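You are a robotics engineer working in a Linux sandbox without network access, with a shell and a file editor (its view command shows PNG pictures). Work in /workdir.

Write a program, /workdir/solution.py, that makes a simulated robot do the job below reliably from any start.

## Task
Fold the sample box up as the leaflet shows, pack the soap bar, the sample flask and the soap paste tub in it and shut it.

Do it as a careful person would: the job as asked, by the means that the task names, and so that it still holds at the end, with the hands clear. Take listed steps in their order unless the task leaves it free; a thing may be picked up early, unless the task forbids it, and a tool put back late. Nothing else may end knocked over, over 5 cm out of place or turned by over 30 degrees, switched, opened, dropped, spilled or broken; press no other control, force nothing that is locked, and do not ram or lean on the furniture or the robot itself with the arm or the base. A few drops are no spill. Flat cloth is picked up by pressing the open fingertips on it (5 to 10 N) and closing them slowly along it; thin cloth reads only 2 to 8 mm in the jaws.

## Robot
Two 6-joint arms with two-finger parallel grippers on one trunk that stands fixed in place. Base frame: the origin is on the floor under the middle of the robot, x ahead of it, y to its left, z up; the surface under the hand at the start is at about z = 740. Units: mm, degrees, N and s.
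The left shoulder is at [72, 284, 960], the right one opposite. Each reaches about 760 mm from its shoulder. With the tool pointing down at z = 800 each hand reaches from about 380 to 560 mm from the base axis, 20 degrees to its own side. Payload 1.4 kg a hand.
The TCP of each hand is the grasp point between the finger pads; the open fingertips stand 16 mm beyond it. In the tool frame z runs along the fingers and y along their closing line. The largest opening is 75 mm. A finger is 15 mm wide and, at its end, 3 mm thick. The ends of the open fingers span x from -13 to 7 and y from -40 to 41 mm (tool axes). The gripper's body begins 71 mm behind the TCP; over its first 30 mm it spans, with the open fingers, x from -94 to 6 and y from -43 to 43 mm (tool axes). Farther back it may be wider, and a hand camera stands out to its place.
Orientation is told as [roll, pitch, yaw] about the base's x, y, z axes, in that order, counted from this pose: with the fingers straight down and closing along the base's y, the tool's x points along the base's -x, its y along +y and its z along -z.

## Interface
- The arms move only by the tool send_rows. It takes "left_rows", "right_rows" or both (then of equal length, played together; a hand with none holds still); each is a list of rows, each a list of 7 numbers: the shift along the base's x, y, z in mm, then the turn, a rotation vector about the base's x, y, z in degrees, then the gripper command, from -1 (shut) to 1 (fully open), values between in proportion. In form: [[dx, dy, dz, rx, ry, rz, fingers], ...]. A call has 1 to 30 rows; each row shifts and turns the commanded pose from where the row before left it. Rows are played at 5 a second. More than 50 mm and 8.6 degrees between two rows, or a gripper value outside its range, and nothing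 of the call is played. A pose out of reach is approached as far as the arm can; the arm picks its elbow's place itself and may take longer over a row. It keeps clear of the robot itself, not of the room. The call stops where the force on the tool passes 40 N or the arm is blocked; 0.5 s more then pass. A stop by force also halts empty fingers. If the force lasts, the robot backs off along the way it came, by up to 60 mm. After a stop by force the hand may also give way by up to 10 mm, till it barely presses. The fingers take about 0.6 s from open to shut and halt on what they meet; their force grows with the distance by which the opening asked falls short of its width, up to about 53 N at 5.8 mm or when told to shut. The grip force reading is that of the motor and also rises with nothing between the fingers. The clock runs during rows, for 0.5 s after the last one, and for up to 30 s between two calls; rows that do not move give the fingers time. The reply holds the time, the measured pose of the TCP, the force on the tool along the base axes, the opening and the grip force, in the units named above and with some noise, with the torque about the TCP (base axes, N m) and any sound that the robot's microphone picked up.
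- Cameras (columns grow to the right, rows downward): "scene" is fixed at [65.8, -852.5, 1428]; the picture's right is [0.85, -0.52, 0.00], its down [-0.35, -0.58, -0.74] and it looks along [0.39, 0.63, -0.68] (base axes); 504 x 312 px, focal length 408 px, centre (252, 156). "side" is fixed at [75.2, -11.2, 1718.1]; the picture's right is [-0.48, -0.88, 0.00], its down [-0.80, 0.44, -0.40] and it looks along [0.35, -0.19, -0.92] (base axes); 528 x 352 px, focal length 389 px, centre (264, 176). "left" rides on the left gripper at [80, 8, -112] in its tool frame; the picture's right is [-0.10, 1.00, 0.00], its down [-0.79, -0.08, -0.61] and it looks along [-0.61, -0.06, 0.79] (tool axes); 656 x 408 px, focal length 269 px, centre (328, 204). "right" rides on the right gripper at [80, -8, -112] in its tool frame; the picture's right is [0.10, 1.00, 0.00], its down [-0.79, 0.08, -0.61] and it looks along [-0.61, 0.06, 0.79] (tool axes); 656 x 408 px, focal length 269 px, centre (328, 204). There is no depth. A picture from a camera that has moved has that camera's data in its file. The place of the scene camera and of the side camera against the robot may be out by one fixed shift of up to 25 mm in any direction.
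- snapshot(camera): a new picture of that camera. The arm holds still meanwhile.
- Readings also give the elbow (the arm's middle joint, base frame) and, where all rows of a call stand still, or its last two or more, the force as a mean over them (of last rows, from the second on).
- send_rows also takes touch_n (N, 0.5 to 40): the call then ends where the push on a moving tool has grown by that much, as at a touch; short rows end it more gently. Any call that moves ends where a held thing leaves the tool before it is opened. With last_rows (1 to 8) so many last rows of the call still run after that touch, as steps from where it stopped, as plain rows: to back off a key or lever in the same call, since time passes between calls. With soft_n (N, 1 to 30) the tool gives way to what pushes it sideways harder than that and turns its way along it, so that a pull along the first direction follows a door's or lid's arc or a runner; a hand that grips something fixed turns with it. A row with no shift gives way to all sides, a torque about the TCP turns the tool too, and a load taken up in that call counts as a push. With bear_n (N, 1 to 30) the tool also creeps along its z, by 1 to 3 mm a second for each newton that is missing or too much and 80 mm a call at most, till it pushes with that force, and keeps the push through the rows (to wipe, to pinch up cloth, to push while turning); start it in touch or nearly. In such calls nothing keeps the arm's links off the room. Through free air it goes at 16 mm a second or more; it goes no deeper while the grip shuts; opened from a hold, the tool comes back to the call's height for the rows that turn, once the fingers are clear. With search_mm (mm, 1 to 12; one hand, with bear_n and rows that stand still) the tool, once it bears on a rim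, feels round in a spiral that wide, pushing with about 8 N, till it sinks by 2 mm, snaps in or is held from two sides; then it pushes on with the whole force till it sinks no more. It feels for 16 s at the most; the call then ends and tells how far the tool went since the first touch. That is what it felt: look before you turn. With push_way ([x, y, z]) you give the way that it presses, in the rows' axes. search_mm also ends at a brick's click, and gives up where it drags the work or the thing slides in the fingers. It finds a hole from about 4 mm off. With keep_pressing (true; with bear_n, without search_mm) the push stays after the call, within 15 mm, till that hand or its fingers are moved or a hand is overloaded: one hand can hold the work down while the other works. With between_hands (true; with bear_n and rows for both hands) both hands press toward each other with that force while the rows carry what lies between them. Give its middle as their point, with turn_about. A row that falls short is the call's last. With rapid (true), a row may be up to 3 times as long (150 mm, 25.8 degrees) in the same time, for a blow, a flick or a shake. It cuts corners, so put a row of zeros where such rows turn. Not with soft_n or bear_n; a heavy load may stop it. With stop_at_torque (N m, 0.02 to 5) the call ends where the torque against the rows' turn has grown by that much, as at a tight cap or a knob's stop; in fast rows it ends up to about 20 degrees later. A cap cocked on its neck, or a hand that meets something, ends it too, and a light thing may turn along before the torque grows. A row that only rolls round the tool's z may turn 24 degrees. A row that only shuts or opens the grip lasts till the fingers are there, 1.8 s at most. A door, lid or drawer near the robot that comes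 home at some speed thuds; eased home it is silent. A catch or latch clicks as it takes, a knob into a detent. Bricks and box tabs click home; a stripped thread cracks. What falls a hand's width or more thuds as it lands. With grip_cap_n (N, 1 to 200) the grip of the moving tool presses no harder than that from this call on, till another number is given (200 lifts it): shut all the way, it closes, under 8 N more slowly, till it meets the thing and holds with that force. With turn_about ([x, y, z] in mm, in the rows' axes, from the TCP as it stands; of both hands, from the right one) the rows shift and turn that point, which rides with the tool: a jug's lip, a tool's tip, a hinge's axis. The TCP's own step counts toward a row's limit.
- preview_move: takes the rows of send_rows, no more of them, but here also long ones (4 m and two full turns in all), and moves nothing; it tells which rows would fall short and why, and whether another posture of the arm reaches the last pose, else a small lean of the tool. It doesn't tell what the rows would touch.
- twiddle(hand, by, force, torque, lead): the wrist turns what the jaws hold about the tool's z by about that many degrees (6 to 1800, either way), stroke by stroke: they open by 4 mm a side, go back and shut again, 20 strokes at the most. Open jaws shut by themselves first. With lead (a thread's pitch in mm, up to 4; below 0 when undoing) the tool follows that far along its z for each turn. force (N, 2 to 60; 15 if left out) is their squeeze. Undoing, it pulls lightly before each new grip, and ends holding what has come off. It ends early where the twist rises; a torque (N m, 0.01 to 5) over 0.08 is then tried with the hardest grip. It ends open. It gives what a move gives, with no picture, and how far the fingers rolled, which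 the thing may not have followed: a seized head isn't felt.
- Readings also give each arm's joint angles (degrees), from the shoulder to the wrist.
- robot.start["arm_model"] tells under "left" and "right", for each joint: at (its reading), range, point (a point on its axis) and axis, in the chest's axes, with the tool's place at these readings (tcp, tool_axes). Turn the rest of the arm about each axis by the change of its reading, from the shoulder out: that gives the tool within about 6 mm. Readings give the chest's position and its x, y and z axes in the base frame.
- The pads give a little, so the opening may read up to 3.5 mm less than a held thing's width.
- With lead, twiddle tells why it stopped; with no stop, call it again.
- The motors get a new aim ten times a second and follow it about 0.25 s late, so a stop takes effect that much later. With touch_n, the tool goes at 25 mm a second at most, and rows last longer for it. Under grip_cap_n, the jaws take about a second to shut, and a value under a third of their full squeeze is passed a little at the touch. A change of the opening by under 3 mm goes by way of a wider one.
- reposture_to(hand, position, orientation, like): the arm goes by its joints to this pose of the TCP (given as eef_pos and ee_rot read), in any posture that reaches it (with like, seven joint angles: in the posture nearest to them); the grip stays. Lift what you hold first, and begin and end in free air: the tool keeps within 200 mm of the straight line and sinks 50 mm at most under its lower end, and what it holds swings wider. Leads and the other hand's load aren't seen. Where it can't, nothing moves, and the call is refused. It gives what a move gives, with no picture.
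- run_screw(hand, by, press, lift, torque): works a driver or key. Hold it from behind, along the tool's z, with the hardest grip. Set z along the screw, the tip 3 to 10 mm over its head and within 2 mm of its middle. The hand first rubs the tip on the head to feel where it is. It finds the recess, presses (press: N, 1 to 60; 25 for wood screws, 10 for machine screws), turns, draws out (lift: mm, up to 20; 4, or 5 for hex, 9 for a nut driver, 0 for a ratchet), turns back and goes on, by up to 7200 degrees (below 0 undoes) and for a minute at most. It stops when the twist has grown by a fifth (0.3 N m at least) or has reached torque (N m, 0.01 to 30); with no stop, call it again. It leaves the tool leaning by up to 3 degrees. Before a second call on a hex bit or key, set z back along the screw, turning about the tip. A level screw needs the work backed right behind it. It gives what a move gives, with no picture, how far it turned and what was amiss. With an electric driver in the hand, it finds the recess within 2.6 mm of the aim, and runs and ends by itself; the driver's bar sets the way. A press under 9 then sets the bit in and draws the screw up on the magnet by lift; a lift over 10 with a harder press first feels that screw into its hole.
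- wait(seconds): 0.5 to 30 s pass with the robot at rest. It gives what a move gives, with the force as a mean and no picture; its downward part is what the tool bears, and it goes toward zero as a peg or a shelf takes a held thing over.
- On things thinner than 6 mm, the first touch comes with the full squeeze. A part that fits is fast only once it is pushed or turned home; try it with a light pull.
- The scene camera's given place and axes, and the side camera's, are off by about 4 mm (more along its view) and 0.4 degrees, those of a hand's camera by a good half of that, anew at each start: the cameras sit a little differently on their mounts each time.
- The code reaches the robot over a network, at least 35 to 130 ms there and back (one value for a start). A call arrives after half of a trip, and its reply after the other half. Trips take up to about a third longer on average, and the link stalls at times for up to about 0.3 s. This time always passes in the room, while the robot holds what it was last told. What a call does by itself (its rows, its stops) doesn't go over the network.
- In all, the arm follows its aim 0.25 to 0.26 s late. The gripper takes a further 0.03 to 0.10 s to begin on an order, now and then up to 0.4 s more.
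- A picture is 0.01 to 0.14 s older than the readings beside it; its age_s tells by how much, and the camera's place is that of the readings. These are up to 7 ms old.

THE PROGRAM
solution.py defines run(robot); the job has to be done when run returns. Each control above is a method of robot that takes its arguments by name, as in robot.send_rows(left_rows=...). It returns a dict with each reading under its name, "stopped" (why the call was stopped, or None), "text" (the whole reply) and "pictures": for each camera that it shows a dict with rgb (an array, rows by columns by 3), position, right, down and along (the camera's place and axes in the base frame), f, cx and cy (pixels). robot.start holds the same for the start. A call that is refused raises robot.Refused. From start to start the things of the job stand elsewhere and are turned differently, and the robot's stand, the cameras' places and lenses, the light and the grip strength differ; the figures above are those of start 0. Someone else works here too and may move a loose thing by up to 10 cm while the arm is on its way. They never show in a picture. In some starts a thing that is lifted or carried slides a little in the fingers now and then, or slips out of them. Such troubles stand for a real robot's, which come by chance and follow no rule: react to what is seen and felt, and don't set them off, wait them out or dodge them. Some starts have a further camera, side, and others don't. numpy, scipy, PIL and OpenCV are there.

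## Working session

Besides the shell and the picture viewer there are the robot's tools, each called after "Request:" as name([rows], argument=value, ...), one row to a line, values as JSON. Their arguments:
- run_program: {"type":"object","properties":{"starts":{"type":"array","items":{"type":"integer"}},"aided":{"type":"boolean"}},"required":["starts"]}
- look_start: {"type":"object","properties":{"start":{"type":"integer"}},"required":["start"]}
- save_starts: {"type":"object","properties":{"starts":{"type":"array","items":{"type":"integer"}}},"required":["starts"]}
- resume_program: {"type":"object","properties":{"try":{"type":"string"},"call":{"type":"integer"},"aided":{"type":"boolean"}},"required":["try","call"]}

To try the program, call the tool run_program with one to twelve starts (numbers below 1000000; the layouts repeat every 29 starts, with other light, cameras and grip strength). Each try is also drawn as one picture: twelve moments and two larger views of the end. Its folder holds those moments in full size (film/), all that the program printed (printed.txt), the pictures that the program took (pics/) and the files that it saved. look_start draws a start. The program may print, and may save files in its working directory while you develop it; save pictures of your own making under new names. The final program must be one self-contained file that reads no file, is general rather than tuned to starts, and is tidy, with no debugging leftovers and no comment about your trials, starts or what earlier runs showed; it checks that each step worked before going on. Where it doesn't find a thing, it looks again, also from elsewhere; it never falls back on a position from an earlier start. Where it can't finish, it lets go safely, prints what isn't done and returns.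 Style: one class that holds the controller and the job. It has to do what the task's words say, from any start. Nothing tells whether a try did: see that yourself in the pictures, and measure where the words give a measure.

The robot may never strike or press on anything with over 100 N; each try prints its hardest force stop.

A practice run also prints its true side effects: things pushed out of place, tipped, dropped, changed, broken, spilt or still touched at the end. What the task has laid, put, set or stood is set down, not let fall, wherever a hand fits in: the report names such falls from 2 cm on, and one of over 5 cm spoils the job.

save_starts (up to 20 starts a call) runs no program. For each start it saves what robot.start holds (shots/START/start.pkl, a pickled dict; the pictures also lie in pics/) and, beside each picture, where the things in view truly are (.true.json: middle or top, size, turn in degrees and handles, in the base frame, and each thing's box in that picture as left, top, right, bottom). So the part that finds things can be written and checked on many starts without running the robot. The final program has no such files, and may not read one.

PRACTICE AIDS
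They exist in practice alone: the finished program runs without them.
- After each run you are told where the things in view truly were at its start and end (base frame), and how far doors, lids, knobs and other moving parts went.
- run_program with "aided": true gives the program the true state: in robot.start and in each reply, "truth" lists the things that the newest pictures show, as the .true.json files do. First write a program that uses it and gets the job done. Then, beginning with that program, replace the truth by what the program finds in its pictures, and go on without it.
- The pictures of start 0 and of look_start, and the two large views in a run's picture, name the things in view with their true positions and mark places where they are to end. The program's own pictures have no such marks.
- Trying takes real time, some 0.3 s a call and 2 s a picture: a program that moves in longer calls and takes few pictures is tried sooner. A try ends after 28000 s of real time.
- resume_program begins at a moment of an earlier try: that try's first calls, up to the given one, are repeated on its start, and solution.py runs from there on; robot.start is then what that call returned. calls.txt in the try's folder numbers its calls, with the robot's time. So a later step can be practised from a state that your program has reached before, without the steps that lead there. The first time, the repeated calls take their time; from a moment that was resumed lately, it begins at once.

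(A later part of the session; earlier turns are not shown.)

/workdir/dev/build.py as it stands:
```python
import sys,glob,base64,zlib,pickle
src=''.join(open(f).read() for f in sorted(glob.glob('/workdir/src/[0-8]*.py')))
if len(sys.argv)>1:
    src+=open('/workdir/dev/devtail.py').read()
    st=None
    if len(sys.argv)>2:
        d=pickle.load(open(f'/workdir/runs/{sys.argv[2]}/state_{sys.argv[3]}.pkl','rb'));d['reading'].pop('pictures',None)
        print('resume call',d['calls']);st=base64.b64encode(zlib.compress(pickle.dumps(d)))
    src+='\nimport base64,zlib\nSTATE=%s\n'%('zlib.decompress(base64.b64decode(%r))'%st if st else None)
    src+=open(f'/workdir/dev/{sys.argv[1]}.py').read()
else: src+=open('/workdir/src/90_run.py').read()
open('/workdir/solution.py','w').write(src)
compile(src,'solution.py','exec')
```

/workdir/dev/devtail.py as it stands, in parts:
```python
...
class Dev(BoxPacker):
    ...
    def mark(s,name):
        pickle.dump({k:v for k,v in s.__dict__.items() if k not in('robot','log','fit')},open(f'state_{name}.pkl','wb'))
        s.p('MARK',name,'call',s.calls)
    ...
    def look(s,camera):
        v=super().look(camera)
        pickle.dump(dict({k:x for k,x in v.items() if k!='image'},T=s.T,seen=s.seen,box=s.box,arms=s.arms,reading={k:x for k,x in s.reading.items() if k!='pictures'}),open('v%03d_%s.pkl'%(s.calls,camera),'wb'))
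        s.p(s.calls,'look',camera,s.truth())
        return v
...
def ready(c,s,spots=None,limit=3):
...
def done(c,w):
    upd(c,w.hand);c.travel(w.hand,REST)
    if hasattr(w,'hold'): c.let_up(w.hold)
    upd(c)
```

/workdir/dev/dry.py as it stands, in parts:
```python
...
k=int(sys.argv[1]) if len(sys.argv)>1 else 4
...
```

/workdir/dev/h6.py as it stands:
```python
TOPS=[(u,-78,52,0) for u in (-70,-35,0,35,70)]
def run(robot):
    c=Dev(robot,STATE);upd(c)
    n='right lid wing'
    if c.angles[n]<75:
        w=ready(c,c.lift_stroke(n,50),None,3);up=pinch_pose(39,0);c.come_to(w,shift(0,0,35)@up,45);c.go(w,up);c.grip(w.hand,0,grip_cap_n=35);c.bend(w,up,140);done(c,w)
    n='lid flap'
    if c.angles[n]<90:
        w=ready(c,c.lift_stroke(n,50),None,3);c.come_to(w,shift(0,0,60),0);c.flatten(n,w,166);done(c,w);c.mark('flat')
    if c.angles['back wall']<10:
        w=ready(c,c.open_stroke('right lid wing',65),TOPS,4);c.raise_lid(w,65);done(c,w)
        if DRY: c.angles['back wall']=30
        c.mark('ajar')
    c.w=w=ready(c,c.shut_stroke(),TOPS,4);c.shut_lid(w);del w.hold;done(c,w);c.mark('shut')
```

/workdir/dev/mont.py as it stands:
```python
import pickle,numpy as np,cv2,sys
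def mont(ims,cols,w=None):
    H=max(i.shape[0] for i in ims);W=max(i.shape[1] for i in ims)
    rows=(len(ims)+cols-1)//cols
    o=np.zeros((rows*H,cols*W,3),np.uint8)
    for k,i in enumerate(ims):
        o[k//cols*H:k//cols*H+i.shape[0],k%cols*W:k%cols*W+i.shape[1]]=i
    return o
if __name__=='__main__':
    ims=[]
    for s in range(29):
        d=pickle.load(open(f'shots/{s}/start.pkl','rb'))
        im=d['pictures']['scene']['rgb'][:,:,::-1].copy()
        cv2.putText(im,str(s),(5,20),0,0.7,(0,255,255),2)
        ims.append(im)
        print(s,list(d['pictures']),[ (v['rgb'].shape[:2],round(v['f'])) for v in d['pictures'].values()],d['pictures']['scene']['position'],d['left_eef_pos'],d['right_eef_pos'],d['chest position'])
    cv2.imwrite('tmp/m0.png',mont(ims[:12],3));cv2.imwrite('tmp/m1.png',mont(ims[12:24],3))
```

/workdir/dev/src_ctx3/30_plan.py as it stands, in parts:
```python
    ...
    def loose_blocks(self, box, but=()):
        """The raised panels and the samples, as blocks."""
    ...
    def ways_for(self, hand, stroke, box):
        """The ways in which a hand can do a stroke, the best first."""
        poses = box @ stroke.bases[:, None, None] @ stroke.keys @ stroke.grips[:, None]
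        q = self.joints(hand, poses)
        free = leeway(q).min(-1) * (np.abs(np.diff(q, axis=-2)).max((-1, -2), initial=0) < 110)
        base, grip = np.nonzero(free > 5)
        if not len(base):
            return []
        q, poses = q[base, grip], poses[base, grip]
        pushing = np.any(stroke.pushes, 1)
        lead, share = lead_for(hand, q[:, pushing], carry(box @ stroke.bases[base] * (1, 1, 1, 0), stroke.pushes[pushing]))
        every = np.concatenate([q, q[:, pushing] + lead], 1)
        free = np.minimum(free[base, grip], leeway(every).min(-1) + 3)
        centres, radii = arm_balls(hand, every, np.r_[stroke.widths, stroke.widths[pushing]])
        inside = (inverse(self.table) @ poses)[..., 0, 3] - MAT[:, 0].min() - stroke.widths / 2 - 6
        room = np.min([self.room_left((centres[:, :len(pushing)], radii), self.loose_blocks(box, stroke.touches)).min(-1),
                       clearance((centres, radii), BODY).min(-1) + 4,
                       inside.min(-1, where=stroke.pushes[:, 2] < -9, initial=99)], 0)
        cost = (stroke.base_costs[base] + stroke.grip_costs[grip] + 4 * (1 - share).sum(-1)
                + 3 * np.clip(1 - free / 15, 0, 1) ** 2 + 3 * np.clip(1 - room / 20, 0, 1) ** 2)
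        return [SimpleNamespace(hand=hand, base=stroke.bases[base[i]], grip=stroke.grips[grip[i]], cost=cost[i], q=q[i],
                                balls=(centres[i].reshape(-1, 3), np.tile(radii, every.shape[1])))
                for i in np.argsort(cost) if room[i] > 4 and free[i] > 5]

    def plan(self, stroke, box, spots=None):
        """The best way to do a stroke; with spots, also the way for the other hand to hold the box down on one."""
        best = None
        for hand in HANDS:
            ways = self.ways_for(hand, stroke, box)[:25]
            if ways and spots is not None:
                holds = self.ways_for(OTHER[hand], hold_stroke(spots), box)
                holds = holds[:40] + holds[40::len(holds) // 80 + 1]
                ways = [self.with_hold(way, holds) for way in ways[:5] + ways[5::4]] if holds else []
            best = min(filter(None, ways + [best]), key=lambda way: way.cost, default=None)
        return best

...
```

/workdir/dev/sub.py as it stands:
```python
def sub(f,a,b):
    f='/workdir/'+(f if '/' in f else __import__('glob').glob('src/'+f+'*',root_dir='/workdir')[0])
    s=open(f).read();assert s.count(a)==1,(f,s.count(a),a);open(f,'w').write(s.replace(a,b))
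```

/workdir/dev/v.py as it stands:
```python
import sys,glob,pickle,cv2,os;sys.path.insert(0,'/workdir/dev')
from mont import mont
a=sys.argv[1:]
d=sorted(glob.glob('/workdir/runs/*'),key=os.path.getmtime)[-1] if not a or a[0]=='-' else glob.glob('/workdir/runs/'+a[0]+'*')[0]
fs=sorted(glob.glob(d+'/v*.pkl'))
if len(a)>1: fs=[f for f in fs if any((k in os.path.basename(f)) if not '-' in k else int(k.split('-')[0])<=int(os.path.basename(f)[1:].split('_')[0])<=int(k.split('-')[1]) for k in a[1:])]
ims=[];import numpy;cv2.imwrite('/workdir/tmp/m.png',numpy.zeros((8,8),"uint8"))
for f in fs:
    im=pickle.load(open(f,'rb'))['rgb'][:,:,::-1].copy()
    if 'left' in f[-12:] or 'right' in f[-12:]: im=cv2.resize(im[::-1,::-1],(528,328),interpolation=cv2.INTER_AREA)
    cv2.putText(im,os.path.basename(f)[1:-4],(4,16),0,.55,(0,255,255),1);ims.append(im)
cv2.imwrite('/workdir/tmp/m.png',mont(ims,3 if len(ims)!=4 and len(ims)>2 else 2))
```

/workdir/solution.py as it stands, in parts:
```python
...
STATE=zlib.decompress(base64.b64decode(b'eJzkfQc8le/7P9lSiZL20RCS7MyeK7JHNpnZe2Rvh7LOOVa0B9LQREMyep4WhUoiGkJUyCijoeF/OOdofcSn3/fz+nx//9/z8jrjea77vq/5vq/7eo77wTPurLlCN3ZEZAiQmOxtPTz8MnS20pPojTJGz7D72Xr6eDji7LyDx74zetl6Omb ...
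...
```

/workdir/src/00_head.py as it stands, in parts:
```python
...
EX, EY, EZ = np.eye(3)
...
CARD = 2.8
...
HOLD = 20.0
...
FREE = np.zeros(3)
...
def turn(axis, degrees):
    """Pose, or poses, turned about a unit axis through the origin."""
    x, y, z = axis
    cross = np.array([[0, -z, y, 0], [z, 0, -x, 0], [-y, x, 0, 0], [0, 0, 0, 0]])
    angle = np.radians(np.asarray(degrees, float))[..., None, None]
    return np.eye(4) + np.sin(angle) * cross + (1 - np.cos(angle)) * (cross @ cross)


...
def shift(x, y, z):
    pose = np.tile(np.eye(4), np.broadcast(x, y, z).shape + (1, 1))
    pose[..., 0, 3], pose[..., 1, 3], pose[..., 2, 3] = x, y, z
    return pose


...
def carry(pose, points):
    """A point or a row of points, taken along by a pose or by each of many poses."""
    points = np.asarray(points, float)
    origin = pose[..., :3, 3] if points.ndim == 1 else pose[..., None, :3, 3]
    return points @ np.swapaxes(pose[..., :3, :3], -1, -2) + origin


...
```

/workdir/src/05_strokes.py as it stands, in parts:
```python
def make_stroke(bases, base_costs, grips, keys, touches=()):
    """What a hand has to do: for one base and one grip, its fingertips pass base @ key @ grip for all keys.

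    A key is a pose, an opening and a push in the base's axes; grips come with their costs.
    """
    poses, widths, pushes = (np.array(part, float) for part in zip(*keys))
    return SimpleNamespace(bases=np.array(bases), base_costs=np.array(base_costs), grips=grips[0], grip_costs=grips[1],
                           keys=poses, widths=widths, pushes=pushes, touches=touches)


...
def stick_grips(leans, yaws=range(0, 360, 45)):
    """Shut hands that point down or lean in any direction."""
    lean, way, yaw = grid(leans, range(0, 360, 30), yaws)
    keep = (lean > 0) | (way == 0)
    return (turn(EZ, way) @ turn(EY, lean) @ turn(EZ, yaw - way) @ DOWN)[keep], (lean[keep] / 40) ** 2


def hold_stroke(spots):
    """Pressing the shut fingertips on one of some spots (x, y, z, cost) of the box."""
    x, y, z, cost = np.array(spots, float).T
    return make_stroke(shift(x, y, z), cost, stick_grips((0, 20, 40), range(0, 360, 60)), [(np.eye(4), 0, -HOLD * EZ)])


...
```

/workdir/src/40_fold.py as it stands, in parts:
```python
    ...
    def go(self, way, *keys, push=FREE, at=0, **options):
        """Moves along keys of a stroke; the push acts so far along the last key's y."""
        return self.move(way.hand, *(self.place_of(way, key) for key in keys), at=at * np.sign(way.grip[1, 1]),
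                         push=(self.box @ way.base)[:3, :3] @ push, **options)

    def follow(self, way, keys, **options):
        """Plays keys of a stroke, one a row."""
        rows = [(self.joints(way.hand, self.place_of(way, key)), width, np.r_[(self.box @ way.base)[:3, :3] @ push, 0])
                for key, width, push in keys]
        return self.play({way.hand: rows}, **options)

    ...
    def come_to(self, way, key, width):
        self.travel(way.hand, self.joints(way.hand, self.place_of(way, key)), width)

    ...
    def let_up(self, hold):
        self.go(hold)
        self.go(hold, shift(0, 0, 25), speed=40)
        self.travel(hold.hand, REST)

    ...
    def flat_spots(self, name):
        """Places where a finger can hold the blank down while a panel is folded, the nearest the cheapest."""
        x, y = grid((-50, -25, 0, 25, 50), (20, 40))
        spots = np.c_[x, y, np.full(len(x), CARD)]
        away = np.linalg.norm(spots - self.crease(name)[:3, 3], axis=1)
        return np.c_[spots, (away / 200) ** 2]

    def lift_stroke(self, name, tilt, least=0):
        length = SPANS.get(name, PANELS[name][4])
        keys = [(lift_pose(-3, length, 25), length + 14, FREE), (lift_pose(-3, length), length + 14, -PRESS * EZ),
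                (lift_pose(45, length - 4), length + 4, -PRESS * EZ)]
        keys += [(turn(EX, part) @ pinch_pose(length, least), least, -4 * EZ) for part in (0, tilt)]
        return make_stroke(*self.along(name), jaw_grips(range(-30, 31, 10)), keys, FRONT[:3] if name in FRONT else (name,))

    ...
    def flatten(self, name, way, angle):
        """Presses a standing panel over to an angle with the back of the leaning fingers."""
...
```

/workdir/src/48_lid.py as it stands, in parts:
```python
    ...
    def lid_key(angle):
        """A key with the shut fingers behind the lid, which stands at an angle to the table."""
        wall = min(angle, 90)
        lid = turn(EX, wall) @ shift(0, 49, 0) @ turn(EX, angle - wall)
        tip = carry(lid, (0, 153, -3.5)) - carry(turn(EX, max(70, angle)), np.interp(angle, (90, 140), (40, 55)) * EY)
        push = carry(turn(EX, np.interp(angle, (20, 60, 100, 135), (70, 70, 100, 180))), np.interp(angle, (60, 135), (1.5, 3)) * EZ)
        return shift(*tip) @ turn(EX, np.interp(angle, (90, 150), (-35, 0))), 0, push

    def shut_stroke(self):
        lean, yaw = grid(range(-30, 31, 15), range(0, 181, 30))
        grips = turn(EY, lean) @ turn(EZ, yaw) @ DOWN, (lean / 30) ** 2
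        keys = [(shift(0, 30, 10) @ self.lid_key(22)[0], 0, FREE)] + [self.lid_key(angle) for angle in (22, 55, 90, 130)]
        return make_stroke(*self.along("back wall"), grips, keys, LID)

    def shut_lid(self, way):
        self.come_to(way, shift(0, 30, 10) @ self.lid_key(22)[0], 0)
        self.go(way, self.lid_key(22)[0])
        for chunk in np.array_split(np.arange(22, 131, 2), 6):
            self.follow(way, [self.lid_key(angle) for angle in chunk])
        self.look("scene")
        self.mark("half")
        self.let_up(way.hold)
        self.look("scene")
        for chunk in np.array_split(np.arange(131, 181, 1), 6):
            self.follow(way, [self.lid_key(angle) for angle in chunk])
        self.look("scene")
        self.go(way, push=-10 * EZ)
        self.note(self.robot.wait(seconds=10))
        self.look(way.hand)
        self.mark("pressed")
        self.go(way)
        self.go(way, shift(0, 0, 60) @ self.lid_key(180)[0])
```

```bash
cd /workdir; dev/k
```

```text
370 look scene Rw=67 box(467 68 742 y33 t0)
=to 1 [-290. -105. -12.]
374 986.6 R aim[-116 -57 32] e[-0.8 3.7 -1.5] F[6 0 -1] w2.1 g31 Ls=90 box(453 43 742 y33 t0)
=moved [2. -4.7 0. 0. 0. 0.2]
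383 1000.9 L aim[87 222 27] e[-1.6 0. -0.8] F[1 1 5] w2.2 g34 Rw=89 box(449 39 742 y32 t0)
384 1004.4 L aim[67 222 18] e[-4.4 2.4 -3.4] F[-3 1 9] w2.2 g34 Rw=140 box(447 39 742 y32 t0)
386 1022.8 L aim[87 222 27] e[0.5 1.8 -2.2] F[-3 1 4] w2.2 g34 Ls=89 Rw=90 box(454 41 742 y33 t0)
387 1023.8 L aim[87 222 27] e[-1.1 1.6 -4.] F[-2 1 1] w30.1 g0 Rw=84
=to 6 [-315. -105. -24.]
395 1037.4 R aim[-123 -26 32] e[-1.8 2.6 -0.7] F[5 0 -2] w2.2 g29 Ls=90 box(431 27 742 y22 t0)
=moved [0.7 -2. 0. 0. 0. -0.8]
405 1054.2 L aim[50 287 38] e[4.2 -4.6 -4.1] F[-1 3 7] w0.0 g40 box(436 24 742 y20 t0) flap=105
406 1057.1 L aim[50 273 33] e[-1.8 -5. -14.9] F[-1 5 4] w0.0 g41 box(436 23 742 y20 t0) flap=138
407 1059.9 L aim[50 262 23] e[-2.8 0.3 -9.5] F[0 5 5] w0.0 g40 box(436 21 742 y20 t0) flap=148
408 1062.7 L aim[50 256 13] e[-2.5 1.1 -7.6] F[-1 5 6] w0.0 g41 box(436 20 742 y20 t0) flap=172
410 1075.5 L aim[50 293 63] e[-0.3 1.7 -0.7] F[2 -4 -1] w0.0 g40 box(437 19 742 y20 t0) flap=104
MARK flat call 413
=to 82 [-315. -0. -24.]
417 1089.5 L aim[-135 147 32] e[-2.9 0.4 -1.5] F[1 -3 -2] w2.2 g28 box(358 99 743 y20 t1)
419 1091.6 L aim[-135 147 32] e[-0.8 1.4 0.2] F[-2 0 -3] w30.4 g0 box(359 101 742 y20 t0)
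=moved [-2.2 -0.5 0. 0. 0. -0.8]
422 1096.1 L aim[30 242 309] e[-0.7 1.3 2.3] F[0 -1 -2] w30.4 g0 Rw=83 flap=103
427 1106.0 R aim[-35 -78 52] e[-9.3 -0.8 -4.2] F[-1 0 23] w0.1 g39 fw=90
431 1115.3 L aim[90 107 111] e[1.5 5.6 4.9] F[-3 5 -2] w2.2 g29 Rs=90 Rw=84 box(362 100 748 y19 t5) bw=48 iw=87 lid=14 wt=92
433 1127.7 L aim[90 162 80] e[1.8 -0.1 -0.6] F[3 -2 -2] w2.2 g30 Rw=83 box(362 100 744 y20 t2) bw=27 fw=89 lid=4 wt=93
434 1128.7 L aim[90 162 80] e[0.8 0.1 -1.1] F[3 -2 -1] w30.3 g0 box(362 100 742 y20 t0) bw=18
437 1133.3 L aim[27 244 309] e[0.4 1. 0.1] F[0 0 -3] w30.3 g0 fw=90
439 1136.3 R aim[-35 -78 77] e[1.7 -3.4 0.] F[-1 0 -3] w0.1 g39 fw=89
MARK ajar call 441
445 1150.7 R aim[-35 -78 52] e[-5.3 -0.2 -2.9] F[1 1 23] w0.1 g40 fw=91
446 1154.9 L aim[0 286 46] e[-1.5 -0.2 -2.1] F[1 0 2] w0.1 g40 iw=86
447 1156.1 L aim[0 256 36] e[0.7 8.8 -0.2] F[1 9 1] w0.1 g40 box(364 99 741 y19 t0)
448 1158.7 L aim[0 225 91] e[1.1 11. 1.1] F[1 10 4] w0.1 g40 box(365 99 741 y18 t0) lid=8
449 1161.1 L aim[0 178 133] e[-0.7 -4.1 9.7] F[0 2 -1] w0.1 g40 box(365 99 742 y18 t0) bw=49 lid=13
450 1163.5 L aim[0 124 158] e[-2. -3. 3.8] F[1 2 -2] w0.1 g40 bw=68 lid=12
451 1166.1 L aim[0 77 162] e[-1. -2.8 2.8] F[-3 2 0] w0.1 g40 bw=85
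452 1168.5 L aim[0 45 150] e[0.5 -0.8 -0.3] F[-3 4 0] w0.1 g40 Lbe=90 bw=91 lid=21
453 1170.9 L aim[0 19 130] e[0.4 3.9 -2.6] F[-3 4 0] w0.1 g40 box(365 99 741 y18 t0) lid=38
MARK half call 454
456 1174.2 R aim[-35 -78 77] e[-1.9 4.4 -1.9] F[-1 0 -3] w0.1 g40 fw=89 iw=87
457 1178.4 R aim[-219 -391 314] e[0. -0.9 2.4] F[3 -1 2] w0.1 g38 Rbe=90
459 1180.9 L aim[0 10 118] e[-0.7 10.9 3.2] F[-2 6 6] w0.1 g40 box(365 98 741 y18 t0) lid=41
460 1183.4 L aim[0 0 105] e[0.1 7.2 -5.3] F[-3 5 0] w0.1 g40 Lbe=89 Lw=82 Rbe=89 box(410 -40 741 y17 t0) bw=61 lid=23
461 1185.6 L aim[0 -7 93] e[2.6 5.4 -4.9] F[-1 4 1] w0.1 g40 box(410 -41 741 y17 t0) bw=63 lid=24
462 1187.8 L aim[0 -12 81] e[3.9 4.6 -3.7] F[1 1 1] w0.1 g40 box(413 -48 741 y16 t0) bw=62
463 1190.0 L aim[0 -15 68] e[0.5 7.9 -3.3] F[1 1 3] w0.1 g40 box(413 -54 741 y13 t0) bw=60 flap=110
464 1192.3 L aim[0 -17 54] e[-0.8 6. 1.7] F[0 0 6] w0.1 g40 box(410 -59 742 y11 t0) bw=50 flap=109 lid=35
466 1193.4 L aim[0 -17 54] e[-4.3 10.2 -10.9] F[1 1 6] w0.1 g40 box(408 -62 748 y9 t4) bw=34 lid=58
468 look left box(407 -62 756 y10 t10) lid=65
MARK pressed call 468
469 1205.3 L aim[0 -17 54] e[-4.5 12.5 -13.7] F[2 2 1] w0.1 g40 box(407 -62 756 y9 t9) lid=64
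470 1206.9 L aim[0 -16 114] e[3.6 1.6 -1.3] F[1 1 -1] w0.1 g40 box(408 -64 741 y9 t0) bw=49 flap=104 lid=36
MARK shut call 473
```

```bash
cd /workdir
python3 - <<'E'
exec(open('dev/sub.py').read())
sub('05','''keys, touches=()):''','''keys, touches=(), avoids=()):''')
sub('05','touches=touches)','touches=touches, avoids=avoids)')
sub('05','''def hold_stroke(spots):''','''def hold_stroke(spots, push=-HOLD * EZ, avoids=()):''')
sub('05','''    return make_stroke(shift(x, y, z), cost, stick_grips((0, 20, 40), range(0, 360, 60)), [(np.eye(4), 0, -HOLD * EZ)])''','''    grips, costs = stick_grips((0, 20, 40, 55), range(0, 360, 60))
    on_corner = shift(*(np.clip(5 * grips[:, 2, :3], -1, 1) * (5, 2.5, 0)).T)
    return make_stroke(shift(x, y, z), cost, (grips @ on_corner, costs), [(np.eye(4), 0, push)], avoids=avoids)''')
sub('30','self.loose_blocks(box, stroke.touches))','blocks)')
sub('30','''        room = np.min([self''','''        blocks = self.loose_blocks(box, stroke.touches) + [(box, *corners) for corners in stroke.avoids]
        room = np.min([self''')
sub('30','def plan(self, stroke, box, spots=None)','def plan(self, stroke, box, hold=None)')
sub('30','ways and spots is not None','ways and hold')
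sub('30','hold_stroke(spots), box','hold, box')
sub('40','return np.c_[spots, (away / 200) ** 2]','return hold_stroke(np.c_[spots, (away / 200) ** 2])')
sub('48','''        self.let_up(way.hold)
        self.look("scene")
''','')
sub('48','(90, 150), (-35, 0)','(90, 150), (-35, -20)')
sub('48','(40, 55)','(40, 45)')
sub('48','(22, 55, 90, 130)','(22, 55, 90, 130, 155, 180)')
sub('48','(20, 60, 100, 135), (70, 70, 100, 180)','(20, 60, 100, 165), (70, 70, 100, 180)')
sub('48','range(0, 181, 30)','range(0, 181, 30)')
E
sed -i 's/^TOPS=.*/TOPS=hold_stroke([(u,-79,52,0) for u in (-70,-35,0,35,70)],(0,3,-18),[((-92,-60,50),(92,90,130)),((-92,-35,50),(92,90,200)),((-92,-70,50),(92,90,85))])/; s/del w.hold;//' dev/h6.py
python3 dev/build.py h6 072_start18 ajar; python3 dev/dry.py 18; grep -E "^=|way|!!" tmp/dry/log.txt
```

```text
resume call 441
dry ok 1s
  way left cost 1.34 base [ 0.  81.5  1.4] z [ 0.  0. -1.] x [-0.9 -0.5  0. ]
  way right cost 1.34 base [-70. -79.  52.] z [ 0.   0.6 -0.8] x [-1.  0. -0.]
```

Request:
resume_program(try="072_start18", call=441, aided=true)

```text
start 18: the program ran to its end; ended at 1213 s after 35 calls; force stops 1, the hardest at 40 N; side effects: none; picture: runs/073_start18/film.png
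truly, at the start (base frame, mm): sample box middle [424.0, 93.0, 741.0], turned 34.0 degrees; soap bar middle [553.0, -139.0, 751.0], turned -49.0 degrees; sample box inside top [423.0, 94.0, 743.0], turned 34.0 degrees; sample flask middle [683.0, -185.0, 750.0], turned 19.0 degrees; soap paste tub middle [652.0, -53.0, 750.0], turned 60.0 degrees; sample box left back ear middle [269.0, 117.0, 741.0], turned to 0.0 degrees (shut 90.0, open 0.0); sample box back wall middle [365.0, 181.0, 741.0], turned to -0.0 degrees (shut 90.0, open 0.0); sample box left side middle [328.0, 29.0, 741.0], turned to 0.0 degrees (shut 90.0, open 0.0); sample box left lid wing middle [220.0, 209.0, 741.0], turned to 0.0 degrees (shut 90.0, open 0.0); sample box left front ear middle [388.0, -61.0, 741.0], turned to -0.0 degrees (shut 90.0, open 0.0); sample box lid middle [309.0, 265.0, 741.0], turned to 0.0 degrees (shut 90.0, open 0.0); sample box front wall middle [483.0, 5.0, 741.0], turned to -0.0 degrees (shut 90.0, open 0.0); sample box right back ear middle [462.0, 245.0, 741.0], turned to 0.0 degrees (shut 90.0, open 0.0); sample box right side middle [521.0, 157.0, 741.0], turned to 0.0 degrees (shut 90.0, open 0.0); sample box wall top middle [499.0, -19.0, 741.0], turned to -0.0 degrees (shut 90.0, open 0.0); sample box right lid wing middle [396.0, 327.0, 741.0], turned to 0.0 degrees (shut 90.0, open 0.0)
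truly, at the end (base frame, mm): sample box middle [413.0, 46.0, 741.0], turned -17.0 degrees; soap bar middle [553.0, -139.0, 751.0], turned -49.0 degrees; sample box inside top [414.0, 48.0, 743.0], turned -17.0 degrees; sample flask middle [683.0, -185.0, 750.0], turned 19.0 degrees; soap paste tub middle [652.0, -53.0, 750.0], turned 60.0 degrees; sample box lid flap middle [461.0, 200.0, 919.0], turned to 103.3 degrees (shut 90.0, open 0.0); sample box left lid wing middle [366.0, 200.0, 856.0], turned to 78.4 degrees (shut 90.0, open 0.0); sample box lid middle [458.0, 188.0, 846.0], turned to 20.0 degrees (shut 90.0, open 0.0); sample box left back ear middle [375.0, 140.0, 766.0], turned to 89.1 degrees (shut 90.0, open 0.0); box folding leaflet middle [584.0, 322.0, 873.0], turned -45.0 degrees; sample box right lid wing middle [540.0, 146.0, 856.0], turned to 78.4 degrees (shut 90.0, open 0.0); sample box back wall middle [443.0, 140.0, 759.0], turned to 45.1 degrees (shut 90.0, open 0.0); sample box left side middle [326.0, 73.0, 766.0], turned to 89.5 degrees (shut 90.0, open 0.0); sample box right back ear middle [498.0, 102.0, 766.0], turned to 88.7 degrees (shut 90.0, open 0.0); sample box wall top middle [390.0, -29.0, 790.0], turned to 92.8 degrees (shut 90.0, open 0.0); sample box front wall middle [389.0, -32.0, 766.0], turned to 89.4 degrees (shut 90.0, open 0.0)
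truly, parts that move: sample box left back ear turns from 90 (shut) to 0 (open) degrees: 0 at the start, 0 to 110.4 on the way, 89.1 at the end; sample box back wall turns from 90 (shut) to 0 (open) degrees: -0 at the start, -0.6 to 91.3 on the way, 45.1 at the end; sample box left side turns from 90 (shut) to 0 (open) degrees: 0 at the start, 0 to 89.6 on the way, 89.5 at the end; sample box left lid wing turns from 90 (shut) to 0 (open) degrees: 0 at the start, 0 to 83 on the way, 78.4 at the end; sample box left front ear turns from 90 (shut) to 0 (open) degrees: -0 at the start, -0 to 90.1 on the way, 89.6 at the end; sample box lid turns from 90 (shut) to 0 (open) degrees: 0 at the start, -0.1 to 41.2 on the way, 20 at the end; sample box front wall turns from 90 (shut) to 0 (open) degrees: -0 at the start, -0 to 90.5 on the way, 89.4 at the end; sample box right back ear turns from 90 (shut) to 0 (open) degrees: 0 at the start, 0 to 92.3 on the way, 88.7 at the end
```

```bash
cd /workdir; dev/k; python3 dev/v.py - 450-999
```

```text
446 1150.3 R aim[-70 -77 54] e[-3.5 0.9 -4.] F[-1 0 22] w0.1 g39 fw=91 iw=86
448 1155.7 L aim[0 256 36] e[1.6 9.2 -0.4] F[1 8 0] w0.0 g40 box(364 99 741 y19 t0)
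449 1158.3 L aim[0 225 91] e[3.4 10.2 2.] F[1 10 5] w0.0 g40 box(365 98 741 y18 t0) bw=30 lid=8
450 1160.8 L aim[0 178 133] e[1. -4. 10.3] F[0 2 0] w0.0 g40 box(365 98 742 y18 t0) bw=49 lid=13
451 1163.2 L aim[0 124 158] e[-1.4 -2.8 3.1] F[0 4 -2] w0.0 g40 bw=69 lid=12
452 1165.6 L aim[0 77 163] e[0.5 -3.7 3.1] F[-4 3 0] w0.0 g40 Lbe=89 bw=85
453 1168.0 L aim[0 43 154] e[-0.3 -4.3 3.7] F[-4 4 1] w0.0 g40 Lbe=90 box(365 98 741 y18 t0) bw=91 lid=22
454 1170.5 L aim[0 14 136] e[0.7 -3.4 1.3] F[-2 4 1] w0.0 g40 lid=39
MARK half call 455
456 1173.0 L aim[0 2 124] e[1.8 3.8 9.1] F[-2 10 10] w0.0 g40 Lbe=91 Lw=82 box(365 98 742 y18 t0) lid=41
457 1175.4 L aim[0 -8 111] e[8.1 5.7 20.8] F[-1 12 17] w0.0 g40 Lbe=96 Lw=81 Rw=82 box(374 92 741 y13 t0)
458 1177.6 L aim[0 -16 98] e[7.8 11.5 29.9] F[1 18 24] w0.0 g40 Lbe=102 Rw=81 box(376 91 741 y12 t0)
459 1179.8 L aim[0 -21 84] e[7.7 15.6 41.5] F[0 21 32] w0.0 g40 Lbe=108 Lw=80 Rw=80 box(377 91 741 y12 t0)
460 1182.1 L aim[0 -25 69] e[23.4 -8.9 54.5] F[-1 19 32] w0.0 g39 Lbe=110 Lw=79 box(400 67 741 y-5 t0)
461 1184.3 L aim[0 -26 54] e[28.6 -23.8 66.4] F[0 18 32] w0.0 g40 Rw=79 box(411 51 741 y-14 t0)
463 stop in row 2 (left hand): the force on the tool passed its w0.0 g0 w0.1 g39 Lbe=104 box(414 46 741 y-17 t0) fw=90 lid=40
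466 1188.9 R aim[-75 -80 52] e[-0.7 -1.2 -2.9] F[0 0 17] w0.1 g39 Lbe=96 box(414 46 742 y-17 t0) fw=89 lid=41
468 look left Lbe=92 Rbe=92 box(414 45 742 y-18 t0) fw=90
MARK pressed call 468
471 look left Lw=78
472 1205.4 L aim[-190 248 309] e[-0.2 -0.3 2.3] F[0 -1 -2] w0.0 g0 Lbe=89 Rbe=89 bw=45 lid=20
474 1209.2 R aim[-70 -77 79] e[-3.5 -1.6 0.] F[4 3 -1] w0.1 g39 box(413 46 741 y-17 t0) fw=89
475 1213.3 R aim[-6 -408 314] e[-0.9 -1.1 2.] F[0 2 -3] w0.1 g40 Rw=78
MARK shut call 476
```

View /workdir/tmp/m.png

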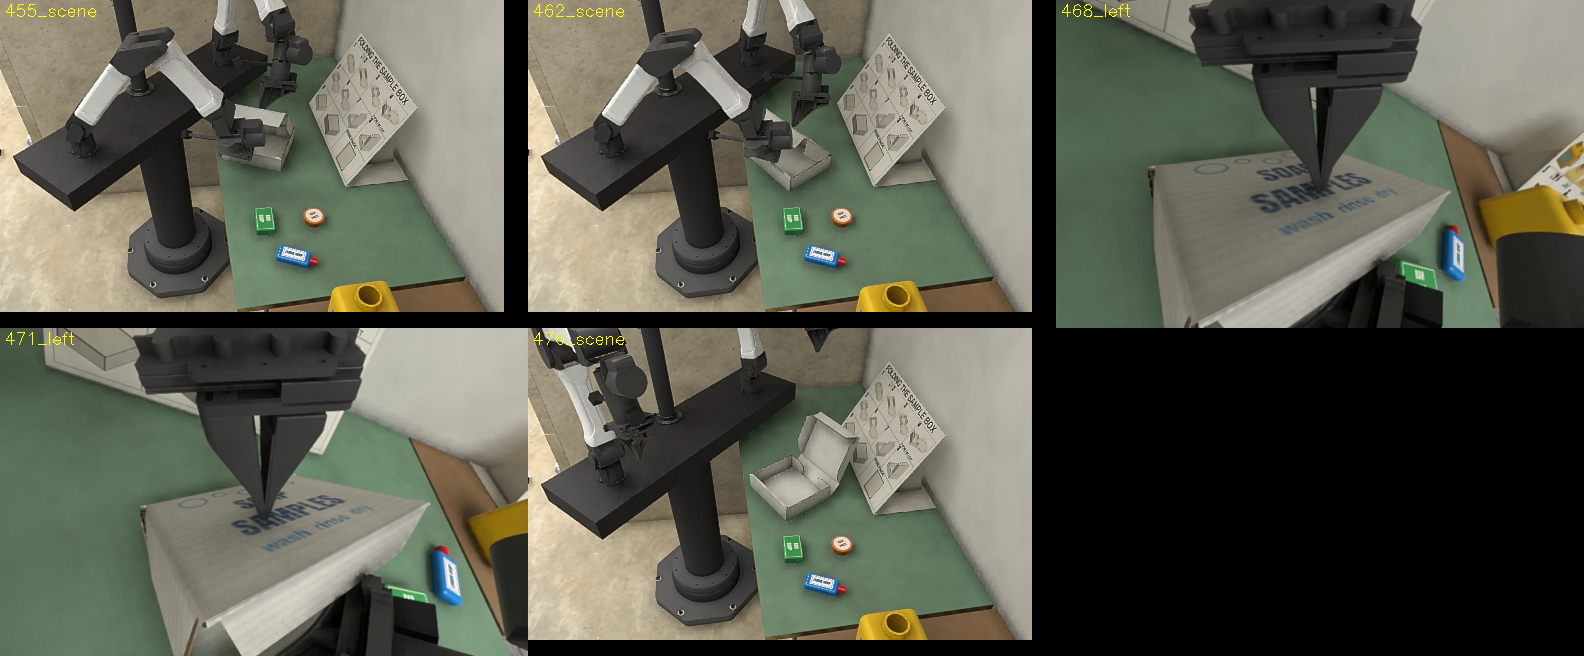

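```bash
cd /workdir
python3 - <<'E'
s=open('dev/h6.py').read()
a=s.index("    n='right lid wing'");b=s.index("    if c.angles['back wall']")
s=s[:a]+'''    for n in ('right lid wing','left lid wing'):
      if c.angles[n]<88:
        w=ready(c,c.lift_stroke(n,50),None,3);c.come_to(w,shift(0,0,60),0);c.flatten(n,w,150);done(c,w);c.mark('flat')
'''+s[b:]
s=s.replace("65),TOPS,4)","65),hold_stroke([(u,v,CARD,0) for u in (-40,0,40) for v in (-20,10)]),4)")
open('dev/h6.py','w').write(s)
E
python3 dev/build.py h6 072_start18 flat; python3 dev/dry.py 18; grep -E "^=|way|!!" tmp/dry/log.txt
```

```text
resume call 413
dry ok 4s
  way left cost 0.69 base [ 87.  222.    1.4] z [ 0.  0. -1.] x [-0.  1.  0.]
=to 2 [-315. -140.  -24.]
=moved [0. 0. 0. 0. 0. 0.]
  way left cost 0.94 base [-87.  222.    1.4] z [-0.  -0.2 -1. ] x [ 0.   1.  -0.2]
=to 109 [-315.   -0.  -24.]
=moved [0. 0. 0. 0. 0. 0.]
  way left cost 4.84 base [0. 0. 0.] z [-0.1 -0.6 -0.8] x [-0.1  0.8 -0.6]
  way right cost 0.59 base [-40.   10.    2.8] z [ 0.3 -0.  -0.9] x [-0.5 -0.9 -0.2]
  way left cost 1.34 base [ 0.  81.5  1.4] z [ 0.  0. -1.] x [-0.9 -0.5  0. ]
  way right cost 1.34 base [-70. -79.  52.] z [ 0.   0.6 -0.8] x [-1.  0. -0.]
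```

Request:
resume_program(try="072_start18", call=413, aided=true)

```text
start 18: the program ran to its end; ended at 1281 s after 84 calls; force stops 0; side effects: none; picture: runs/074_start18/film.png
truly, at the start (base frame, mm): sample box middle [424.0, 93.0, 741.0], turned 34.0 degrees; soap bar middle [553.0, -139.0, 751.0], turned -49.0 degrees; sample box inside top [423.0, 94.0, 743.0], turned 34.0 degrees; sample flask middle [683.0, -185.0, 750.0], turned 19.0 degrees; soap paste tub middle [652.0, -53.0, 750.0], turned 60.0 degrees; sample box left back ear middle [269.0, 117.0, 741.0], turned to 0.0 degrees (shut 90.0, open 0.0); sample box back wall middle [365.0, 181.0, 741.0], turned to -0.0 degrees (shut 90.0, open 0.0); sample box left side middle [328.0, 29.0, 741.0], turned to 0.0 degrees (shut 90.0, open 0.0); sample box left lid wing middle [220.0, 209.0, 741.0], turned to 0.0 degrees (shut 90.0, open 0.0); sample box left front ear middle [388.0, -61.0, 741.0], turned to -0.0 degrees (shut 90.0, open 0.0); sample box lid middle [309.0, 265.0, 741.0], turned to 0.0 degrees (shut 90.0, open 0.0); sample box front wall middle [483.0, 5.0, 741.0], turned to -0.0 degrees (shut 90.0, open 0.0); sample box right back ear middle [462.0, 245.0, 741.0], turned to 0.0 degrees (shut 90.0, open 0.0); sample box right side middle [521.0, 157.0, 741.0], turned to 0.0 degrees (shut 90.0, open 0.0); sample box wall top middle [499.0, -19.0, 741.0], turned to -0.0 degrees (shut 90.0, open 0.0); sample box right lid wing middle [396.0, 327.0, 741.0], turned to 0.0 degrees (shut 90.0, open 0.0)
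truly, at the end (base frame, mm): sample box middle [362.0, 101.0, 741.0], turned 20.0 degrees; soap bar middle [553.0, -139.0, 751.0], turned -49.0 degrees; sample box inside top [361.0, 102.0, 743.0], turned 20.0 degrees; sample flask middle [683.0, -185.0, 750.0], turned 19.0 degrees; soap paste tub middle [652.0, -53.0, 750.0], turned 60.0 degrees; sample box lid flap middle [347.0, 141.0, 914.0], turned to 103.1 degrees (shut 90.0, open 0.0); sample box lid middle [332.0, 181.0, 853.0], turned to 57.1 degrees (shut 90.0, open 0.0); sample box right lid wing middle [420.0, 193.0, 849.0], turned to 91.2 degrees (shut 90.0, open 0.0); sample box left lid wing middle [260.0, 135.0, 849.0], turned to 99.0 degrees (shut 90.0, open 0.0); sample box back wall middle [329.0, 192.0, 761.0], turned to 52.4 degrees (shut 90.0, open 0.0); sample box right back ear middle [395.0, 197.0, 766.0], turned to 88.7 degrees (shut 90.0, open 0.0); sample box left back ear middle [274.0, 153.0, 766.0], turned to 88.2 degrees (shut 90.0, open 0.0); box folding leaflet middle [584.0, 322.0, 873.0], turned -45.0 degrees; sample box right side middle [448.0, 132.0, 766.0], turned to 89.5 degrees (shut 90.0, open 0.0); sample box left side middle [275.0, 69.0, 766.0], turned to 89.5 degrees (shut 90.0, open 0.0); sample box wall top middle [389.0, 27.0, 790.0], turned to 92.0 degrees (shut 90.0, open 0.0)
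truly, parts that move: sample box left back ear turns from 90 (shut) to 0 (open) degrees: 0 at the start, 0 to 88.3 on the way, 88.2 at the end; sample box back wall turns from 90 (shut) to 0 (open) degrees: -0 at the start, -0.1 to 90.5 on the way, 52.4 at the end; sample box left side turns from 90 (shut) to 0 (open) degrees: 0 at the start, 0 to 89.5 on the way, 89.5 at the end; sample box left lid wing turns from 90 (shut) to 0 (open) degrees: 0 at the start, 0 to 165.3 on the way, 99 at the end; sample box left front ear turns from 90 (shut) to 0 (open) degrees: -0 at the start, -0 to 90.1 on the way, 89.6 at the end; sample box lid turns from 90 (shut) to 0 (open) degrees: 0 at the start, -0.3 to 92.7 on the way, 57.1 at the end; sample box front wall turns from 90 (shut) to 0 (open) degrees: -0 at the start, -0 to 90.5 on the way, 89.4 at the end; sample box right back ear turns from 90 (shut) to 0 (open) degrees: 0 at the start, 0 to 88.7 on the way, 88.7 at the end
```

```bash
cd /workdir; dev/k | cut -c1-130
```

```text
418 1087.7 L aim[95 222 36] e[-4.3 2.4 -6.] F[2 -1 4] w0.0 g40 Rw=102 flap=103
419 1090.2 L aim[83 222 33] e[-6.9 3. -8.6] F[4 -1 0] w0.0 g41 Rw=125
420 1092.7 L aim[73 222 27] e[-7.4 3.6 -10.5] F[2 0 6] w0.0 g40 Rw=140 box(435 19 742 y21 t0)
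421 1095.1 L aim[66 222 19] e[-3. 3.1 -6.9] F[2 0 7] w0.0 g40 Rw=150
423 1107.7 L aim[99 222 60] e[2.2 -2.1 -0.2] F[-1 -1 -2] w0.0 g41 Rw=92 box(433 16 741 y22 t0)
MARK flat call 426
430 1120.7 L aim[-95 198 36] e[0.9 -1. -1.5] F[-4 1 8] w0.0 g40 Lw=95 box(433 16 742 y22 t0)
431 1123.2 L aim[-83 198 33] e[9.3 -0.7 -10.4] F[-4 1 5] w0.0 g40 Lw=134
432 1125.6 L aim[-73 198 27] e[4.9 -0.6 -10.] F[-5 2 6] w0.0 g40 Lw=146 box(434 16 742 y22 t0)
433 1128.0 L aim[-66 198 19] e[2.9 -0.6 -9.3] F[-6 2 5] w0.0 g40 Lw=164
435 1140.6 L aim[-99 198 60] e[0.4 2.1 -0.2] F[3 -1 -1] w0.0 g41 Lw=99 box(437 15 741 y21 t0)
MARK flat call 438
=to 84 [-315. -0. -24.]
441 1153.7 R aim[-92 -45 30] e[0.5 5.2 0.5] F[-1 -1 3] w2.6 g29 Ls=89
=moved [-0.2 -2.5 0. 0. 0. 0.2]
456 1185.7 L aim[86 120 138] e[-0.5 3.4 -1.7] F[-3 5 -3] w2.2 g30 Rw=91 bw=60 lid=5
458 1198.3 L aim[86 188 96] e[1.6 0.8 -1.] F[4 -2 0] w2.2 g30 box(361 99 741 y20 t0) bw=32
459 1199.3 L aim[86 188 96] e[1.2 -0.1 -1.5] F[3 -2 0] w30.5 g0 Rw=92 bw=26
MARK ajar call 466
470 1221.7 R aim[-70 -77 54] e[-3.6 2. -3.8] F[0 -1 21] w0.0 g39 Rfe=91 fw=91
473 1229.8 L aim[0 225 91] e[-1.8 -2.7 2.3] F[2 2 -2] w0.0 g39 box(362 100 742 y20 t0) bw=40 lid=2
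474 1232.2 L aim[0 178 133] e[-1. -1.8 2.9] F[1 2 -4] w0.0 g40 bw=54 lid=6
475 1234.6 L aim[0 124 158] e[0.4 -1. 2.7] F[0 2 -3] w0.0 g40 bw=72 lid=8
476 1237.0 L aim[0 77 163] e[-0.2 -2.9 2.9] F[-3 3 0] w0.0 g40 Rw=91 bw=89
477 1239.5 L aim[0 43 154] e[0.2 -2.9 3.2] F[-2 4 0] w0.0 g40 bw=91 lid=22
478 1241.9 L aim[0 14 136] e[1.3 -1.9 1.8] F[-2 3 1] w0.0 g40 box(362 100 741 y20 t0) lid=39
479 look scene lid=40
MARK half call 479
480 1244.4 L aim[0 2 124] e[1.6 -0.5 0.7] F[-3 3 1] w0.0 g40 lid=48
481 1246.8 L aim[0 -8 111] e[2.1 0.1 -1.2] F[-3 3 2] w0.0 g40 lid=57
482 1249.0 L aim[0 -16 98] e[2. 2.4 -2.8] F[-1 1 2] w0.0 g40 lid=65
483 1251.3 L aim[0 -21 84] e[1.2 5.3 -4.6] F[0 1 3] w0.0 g40 lid=74
484 1253.5 L aim[0 -25 69] e[1.4 6.6 -4.2] F[1 1 3] w0.0 g40 lid=83
485 1255.7 L aim[0 -26 54] e[1.2 7.2 -4.4] F[1 1 3] w0.0 g40 lid=92 wt=91
487 1257.0 L aim[0 -26 54] e[1. 8.5 -7.8] F[2 0 11] w0.0 g39 Ls=90 Rfe=90 Rs=90 lid=93
489 look left bw=90 flap=104 iw=87 wt=92
MARK pressed call 489
490 1269.0 L aim[0 -26 54] e[1.6 7.2 -6.7] F[1 2 5] w0.0 g40 bw=91 lid=92
491 1270.6 L aim[0 -26 114] e[5.4 2.7 -1.] F[-1 -1 -2] w0.0 g40 bw=84 flap=103 lid=68
492 look left lid=67
493 1273.9 L aim[27 244 309] e[0.4 1.7 1.6] F[-1 -1 -2] w0.0 g40 bw=53 lid=57
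495 1277.0 R aim[-70 -77 79] e[-1.9 4.9 0.2] F[0 0 -3] w0.0 g39 box(362 101 741 y20 t0) bw=52 fw=89
496 1280.8 R aim[-219 -391 314] e[-0.4 -0.6 1.5] F[0 1 -3] w0.0 g39 Rbe=89
MARK shut call 497
```

```bash
cd /workdir
cat > dev/h7.py <<'E'
TOPS=hold_stroke([(u,-79,52,0) for u in (-70,-35,0,35,70)],(0,3,-18),[((-92,-60,50),(92,90,130)),((-92,-35,50),(92,90,200)),((-92,-70,50),(92,90,85))])
def key(b,a,d,push):
    lid=turn(EX,b)@shift(0,49,0)@turn(EX,a-b)
    return shift(*carry(lid,(0,d,-3.5)))@turn(EX,np.interp(a,(90,150),(-35,-20))),0,np.array(push,float)
def run(robot):
    c=Dev(robot,STATE);w=c.w
    def seg(p,q,n,m=1):
        for ch in np.array_split(np.linspace(p,q,n),m): c.follow(w,[key(b,a,d,(0,y,z)) for b,a,d,y,z in ch])
    seg((90,130,108,-2,-2),(90,135,50,0,-5),16,2)
    seg((90,135,50,0,-5),(90,155,50,0,-5),12,2)
    seg((90,155,50,0,-5),(60,158,50,3,-6),24,6);c.look(w.hand);c.look(w.hold.hand);c.look('scene')
    seg((60,158,50,3,-6),(60,180,50,3,-8),12,2);c.look(w.hand)
    seg((60,180,50,3,-8),(50,180,50,5,-12),12,2);c.look(w.hand)
E
python3 dev/build.py h7 074_start18 half; python3 dev/dry.py 18
```

```text
resume call 479
dry ok 0s
```

Request:
resume_program(try="074_start18", call=479, aided=true)

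```text
start 18: the program ran to its end; ended at 1266 s after 19 calls; force stops 0; side effects: sample box roll is still touched; sample box lid is still touched; picture: runs/075_start18/film.png
truly, at the start (base frame, mm): sample box middle [424.0, 93.0, 741.0], turned 34.0 degrees; soap bar middle [553.0, -139.0, 751.0], turned -49.0 degrees; sample box inside top [423.0, 94.0, 743.0], turned 34.0 degrees; sample flask middle [683.0, -185.0, 750.0], turned 19.0 degrees; soap paste tub middle [652.0, -53.0, 750.0], turned 60.0 degrees; sample box left back ear middle [269.0, 117.0, 741.0], turned to 0.0 degrees (shut 90.0, open 0.0); sample box back wall middle [365.0, 181.0, 741.0], turned to -0.0 degrees (shut 90.0, open 0.0); sample box left side middle [328.0, 29.0, 741.0], turned to 0.0 degrees (shut 90.0, open 0.0); sample box left lid wing middle [220.0, 209.0, 741.0], turned to 0.0 degrees (shut 90.0, open 0.0); sample box left front ear middle [388.0, -61.0, 741.0], turned to -0.0 degrees (shut 90.0, open 0.0); sample box lid middle [309.0, 265.0, 741.0], turned to 0.0 degrees (shut 90.0, open 0.0); sample box front wall middle [483.0, 5.0, 741.0], turned to -0.0 degrees (shut 90.0, open 0.0); sample box right back ear middle [462.0, 245.0, 741.0], turned to 0.0 degrees (shut 90.0, open 0.0); sample box right side middle [521.0, 157.0, 741.0], turned to 0.0 degrees (shut 90.0, open 0.0); sample box wall top middle [499.0, -19.0, 741.0], turned to -0.0 degrees (shut 90.0, open 0.0); sample box right lid wing middle [396.0, 327.0, 741.0], turned to 0.0 degrees (shut 90.0, open 0.0)
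truly, at the end (base frame, mm): sample box middle [362.0, 100.0, 741.0], turned 20.0 degrees; soap bar middle [553.0, -139.0, 751.0], turned -49.0 degrees; sample box inside top [361.0, 101.0, 743.0], turned 20.0 degrees; sample flask middle [683.0, -185.0, 750.0], turned 19.0 degrees; soap paste tub middle [652.0, -53.0, 750.0], turned 60.0 degrees; sample box back wall middle [334.0, 176.0, 766.0], turned to 90.6 degrees (shut 90.0, open 0.0); sample box left back ear middle [275.0, 150.0, 766.0], turned to 92.6 degrees (shut 90.0, open 0.0); sample box lid middle [359.0, 108.0, 816.0], turned to 69.8 degrees (shut 90.0, open 0.0); sample box wall top middle [389.0, 27.0, 790.0], turned to 90.5 degrees (shut 90.0, open 0.0); sample box lid flap middle [384.0, 39.0, 822.0], turned to 103.2 degrees (shut 90.0, open 0.0); sample box right back ear middle [396.0, 194.0, 766.0], turned to 92.5 degrees (shut 90.0, open 0.0); sample box front wall middle [390.0, 24.0, 766.0], turned to 90.5 degrees (shut 90.0, open 0.0); sample box left lid wing middle [283.0, 71.0, 800.0], turned to 98.9 degrees (shut 90.0, open 0.0); sample box left side middle [276.0, 68.0, 766.0], turned to 89.4 degrees (shut 90.0, open 0.0); sample box right lid wing middle [443.0, 129.0, 799.0], turned to 91.4 degrees (shut 90.0, open 0.0); sample box right side middle [448.0, 132.0, 766.0], turned to 89.4 degrees (shut 90.0, open 0.0)
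truly, parts that move: sample box left back ear turns from 90 (shut) to 0 (open) degrees: 0 at the start, 0 to 92.6 on the way, 92.6 at the end; sample box back wall turns from 90 (shut) to 0 (open) degrees: -0 at the start, -0 to 90.6 on the way, 90.6 at the end; sample box left side turns from 90 (shut) to 0 (open) degrees: 0 at the start, 0 to 89.5 on the way, 89.4 at the end; sample box left lid wing turns from 90 (shut) to 0 (open) degrees: 0 at the start, 0 to 165.3 on the way, 98.9 at the end; sample box left front ear turns from 90 (shut) to 0 (open) degrees: -0 at the start, -0 to -0 on the way, -0 at the end; sample box lid turns from 90 (shut) to 0 (open) degrees: 0 at the start, -0.3 to 71.4 on the way, 69.8 at the end; sample box front wall turns from 90 (shut) to 0 (open) degrees: -0 at the start, -0 to 90.5 on the way, 90.5 at the end; sample box right back ear turns from 90 (shut) to 0 (open) degrees: 0 at the start, 0 to 92.5 on the way, 92.5 at the end
```

```bash
cd /workdir; dev/l | cut -c1-130;python3 dev/v.py - 450-999
```

```text
/workdir/runs/075_start18
480 1244.2 L aim[0 30 113] e[-1.3 3.1 -2.3] F[-1 -1 3] w0.0 g40 Lbe=90 Rbe=90 lid=41
481 1246.4 L aim[0 49 88] e[-3.3 9.2 -6.5] F[-2 0 5] w0.0 g40 
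482 1248.2 L aim[0 43 83] e[-3.1 12.3 -6.8] F[-3 3 4] w0.0 g40 lid=48
483 1250.0 L aim[0 38 75] e[-3.4 12.1 -6.1] F[-2 3 4] w0.0 g40 lid=61
484 1251.5 L aim[0 41 74] e[-2. 11.1 -7.] F[1 -2 3] w0.0 g40 lid=63
485 1252.9 L aim[0 45 73] e[-2.8 11. -7.9] F[3 -3 3] w0.0 g40 lid=62
486 1254.3 L aim[0 49 72] e[-3.9 13.5 -8.] F[3 -2 1] w0.0 g40 bw=90 lid=59
487 1255.7 L aim[0 53 70] e[-4.1 15. -8.6] F[3 -2 2] w0.0 g40 lid=57
488 1257.1 L aim[0 57 68] e[-4.9 15.4 -8.4] F[2 -2 2] w0.0 g40 lid=54 wt=91
489 1258.5 L aim[0 61 66] e[-6.8 18.1 -9.5] F[2 0 5] w0.0 g40 lid=50
490 look left lid=49
491 look right 
492 look scene 
493 1260.7 L aim[0 58 58] e[-7.5 20.4 -5.8] F[-1 4 13] w0.0 g40 bw=91 lid=61
494 1262.5 L aim[0 56 47] e[-7.6 21.2 2.4] F[0 7 23] w0.0 g40 Lbe=92 Rbe=92 lid=71
495 look left 
496 1264.5 L aim[0 59 45] e[-8.2 18. 3.9] F[0 3 24] w0.0 g40 Lbe=93 Rbe=93
497 1266.3 L aim[0 63 42] e[-8.8 15.9 5.] F[0 2 26] w0.0 g40 lid=70
498 look left 
```

```bash
cd /workdir; cat > dev/h7.py <<'E'
def key(b,a,d,over,t,push):
    lid=turn(EX,b)@shift(0,49,0)@turn(EX,a-b)
    return shift(40,0,0)@shift(*carry(lid,(0,d,-5)))@turn(EX,t)@shift(0,0,-over),0,np.array(push,float)
def run(robot):
    c=Dev(robot,STATE);w=c.w
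    def seg(p,q,n,m=1):
        for ch in np.array_split(np.linspace(p,q,n),m): c.follow(w,[key(*k[:5],(0,*k[5:])) for k in ch])
    c.go(w,key(90,130,135,0,-25,FREE)[0],push=(0,-1,-1))
    seg((90,130,135,0,-25,-1,-1),(90,160,140,0,-45,0,-2),16,2)
    seg((90,160,140,0,-45,0,-2),(90,160,158,0,-45,-1,-2),8,1)
    seg((90,160,158,0,-45,-1,-2),(90,160,158,15,-45,0,-2),8,1);c.look(w.hand)
    seg((90,160,158,15,-45,0,-2),(55,165,156,15,-45,3,-2),24,6);c.look(w.hand);c.look(w.hold.hand);c.look('scene')
E
python3 dev/build.py h7 074_start18 half; python3 dev/dry.py 18
```

```text
resume call 479
dry ok 0s
```

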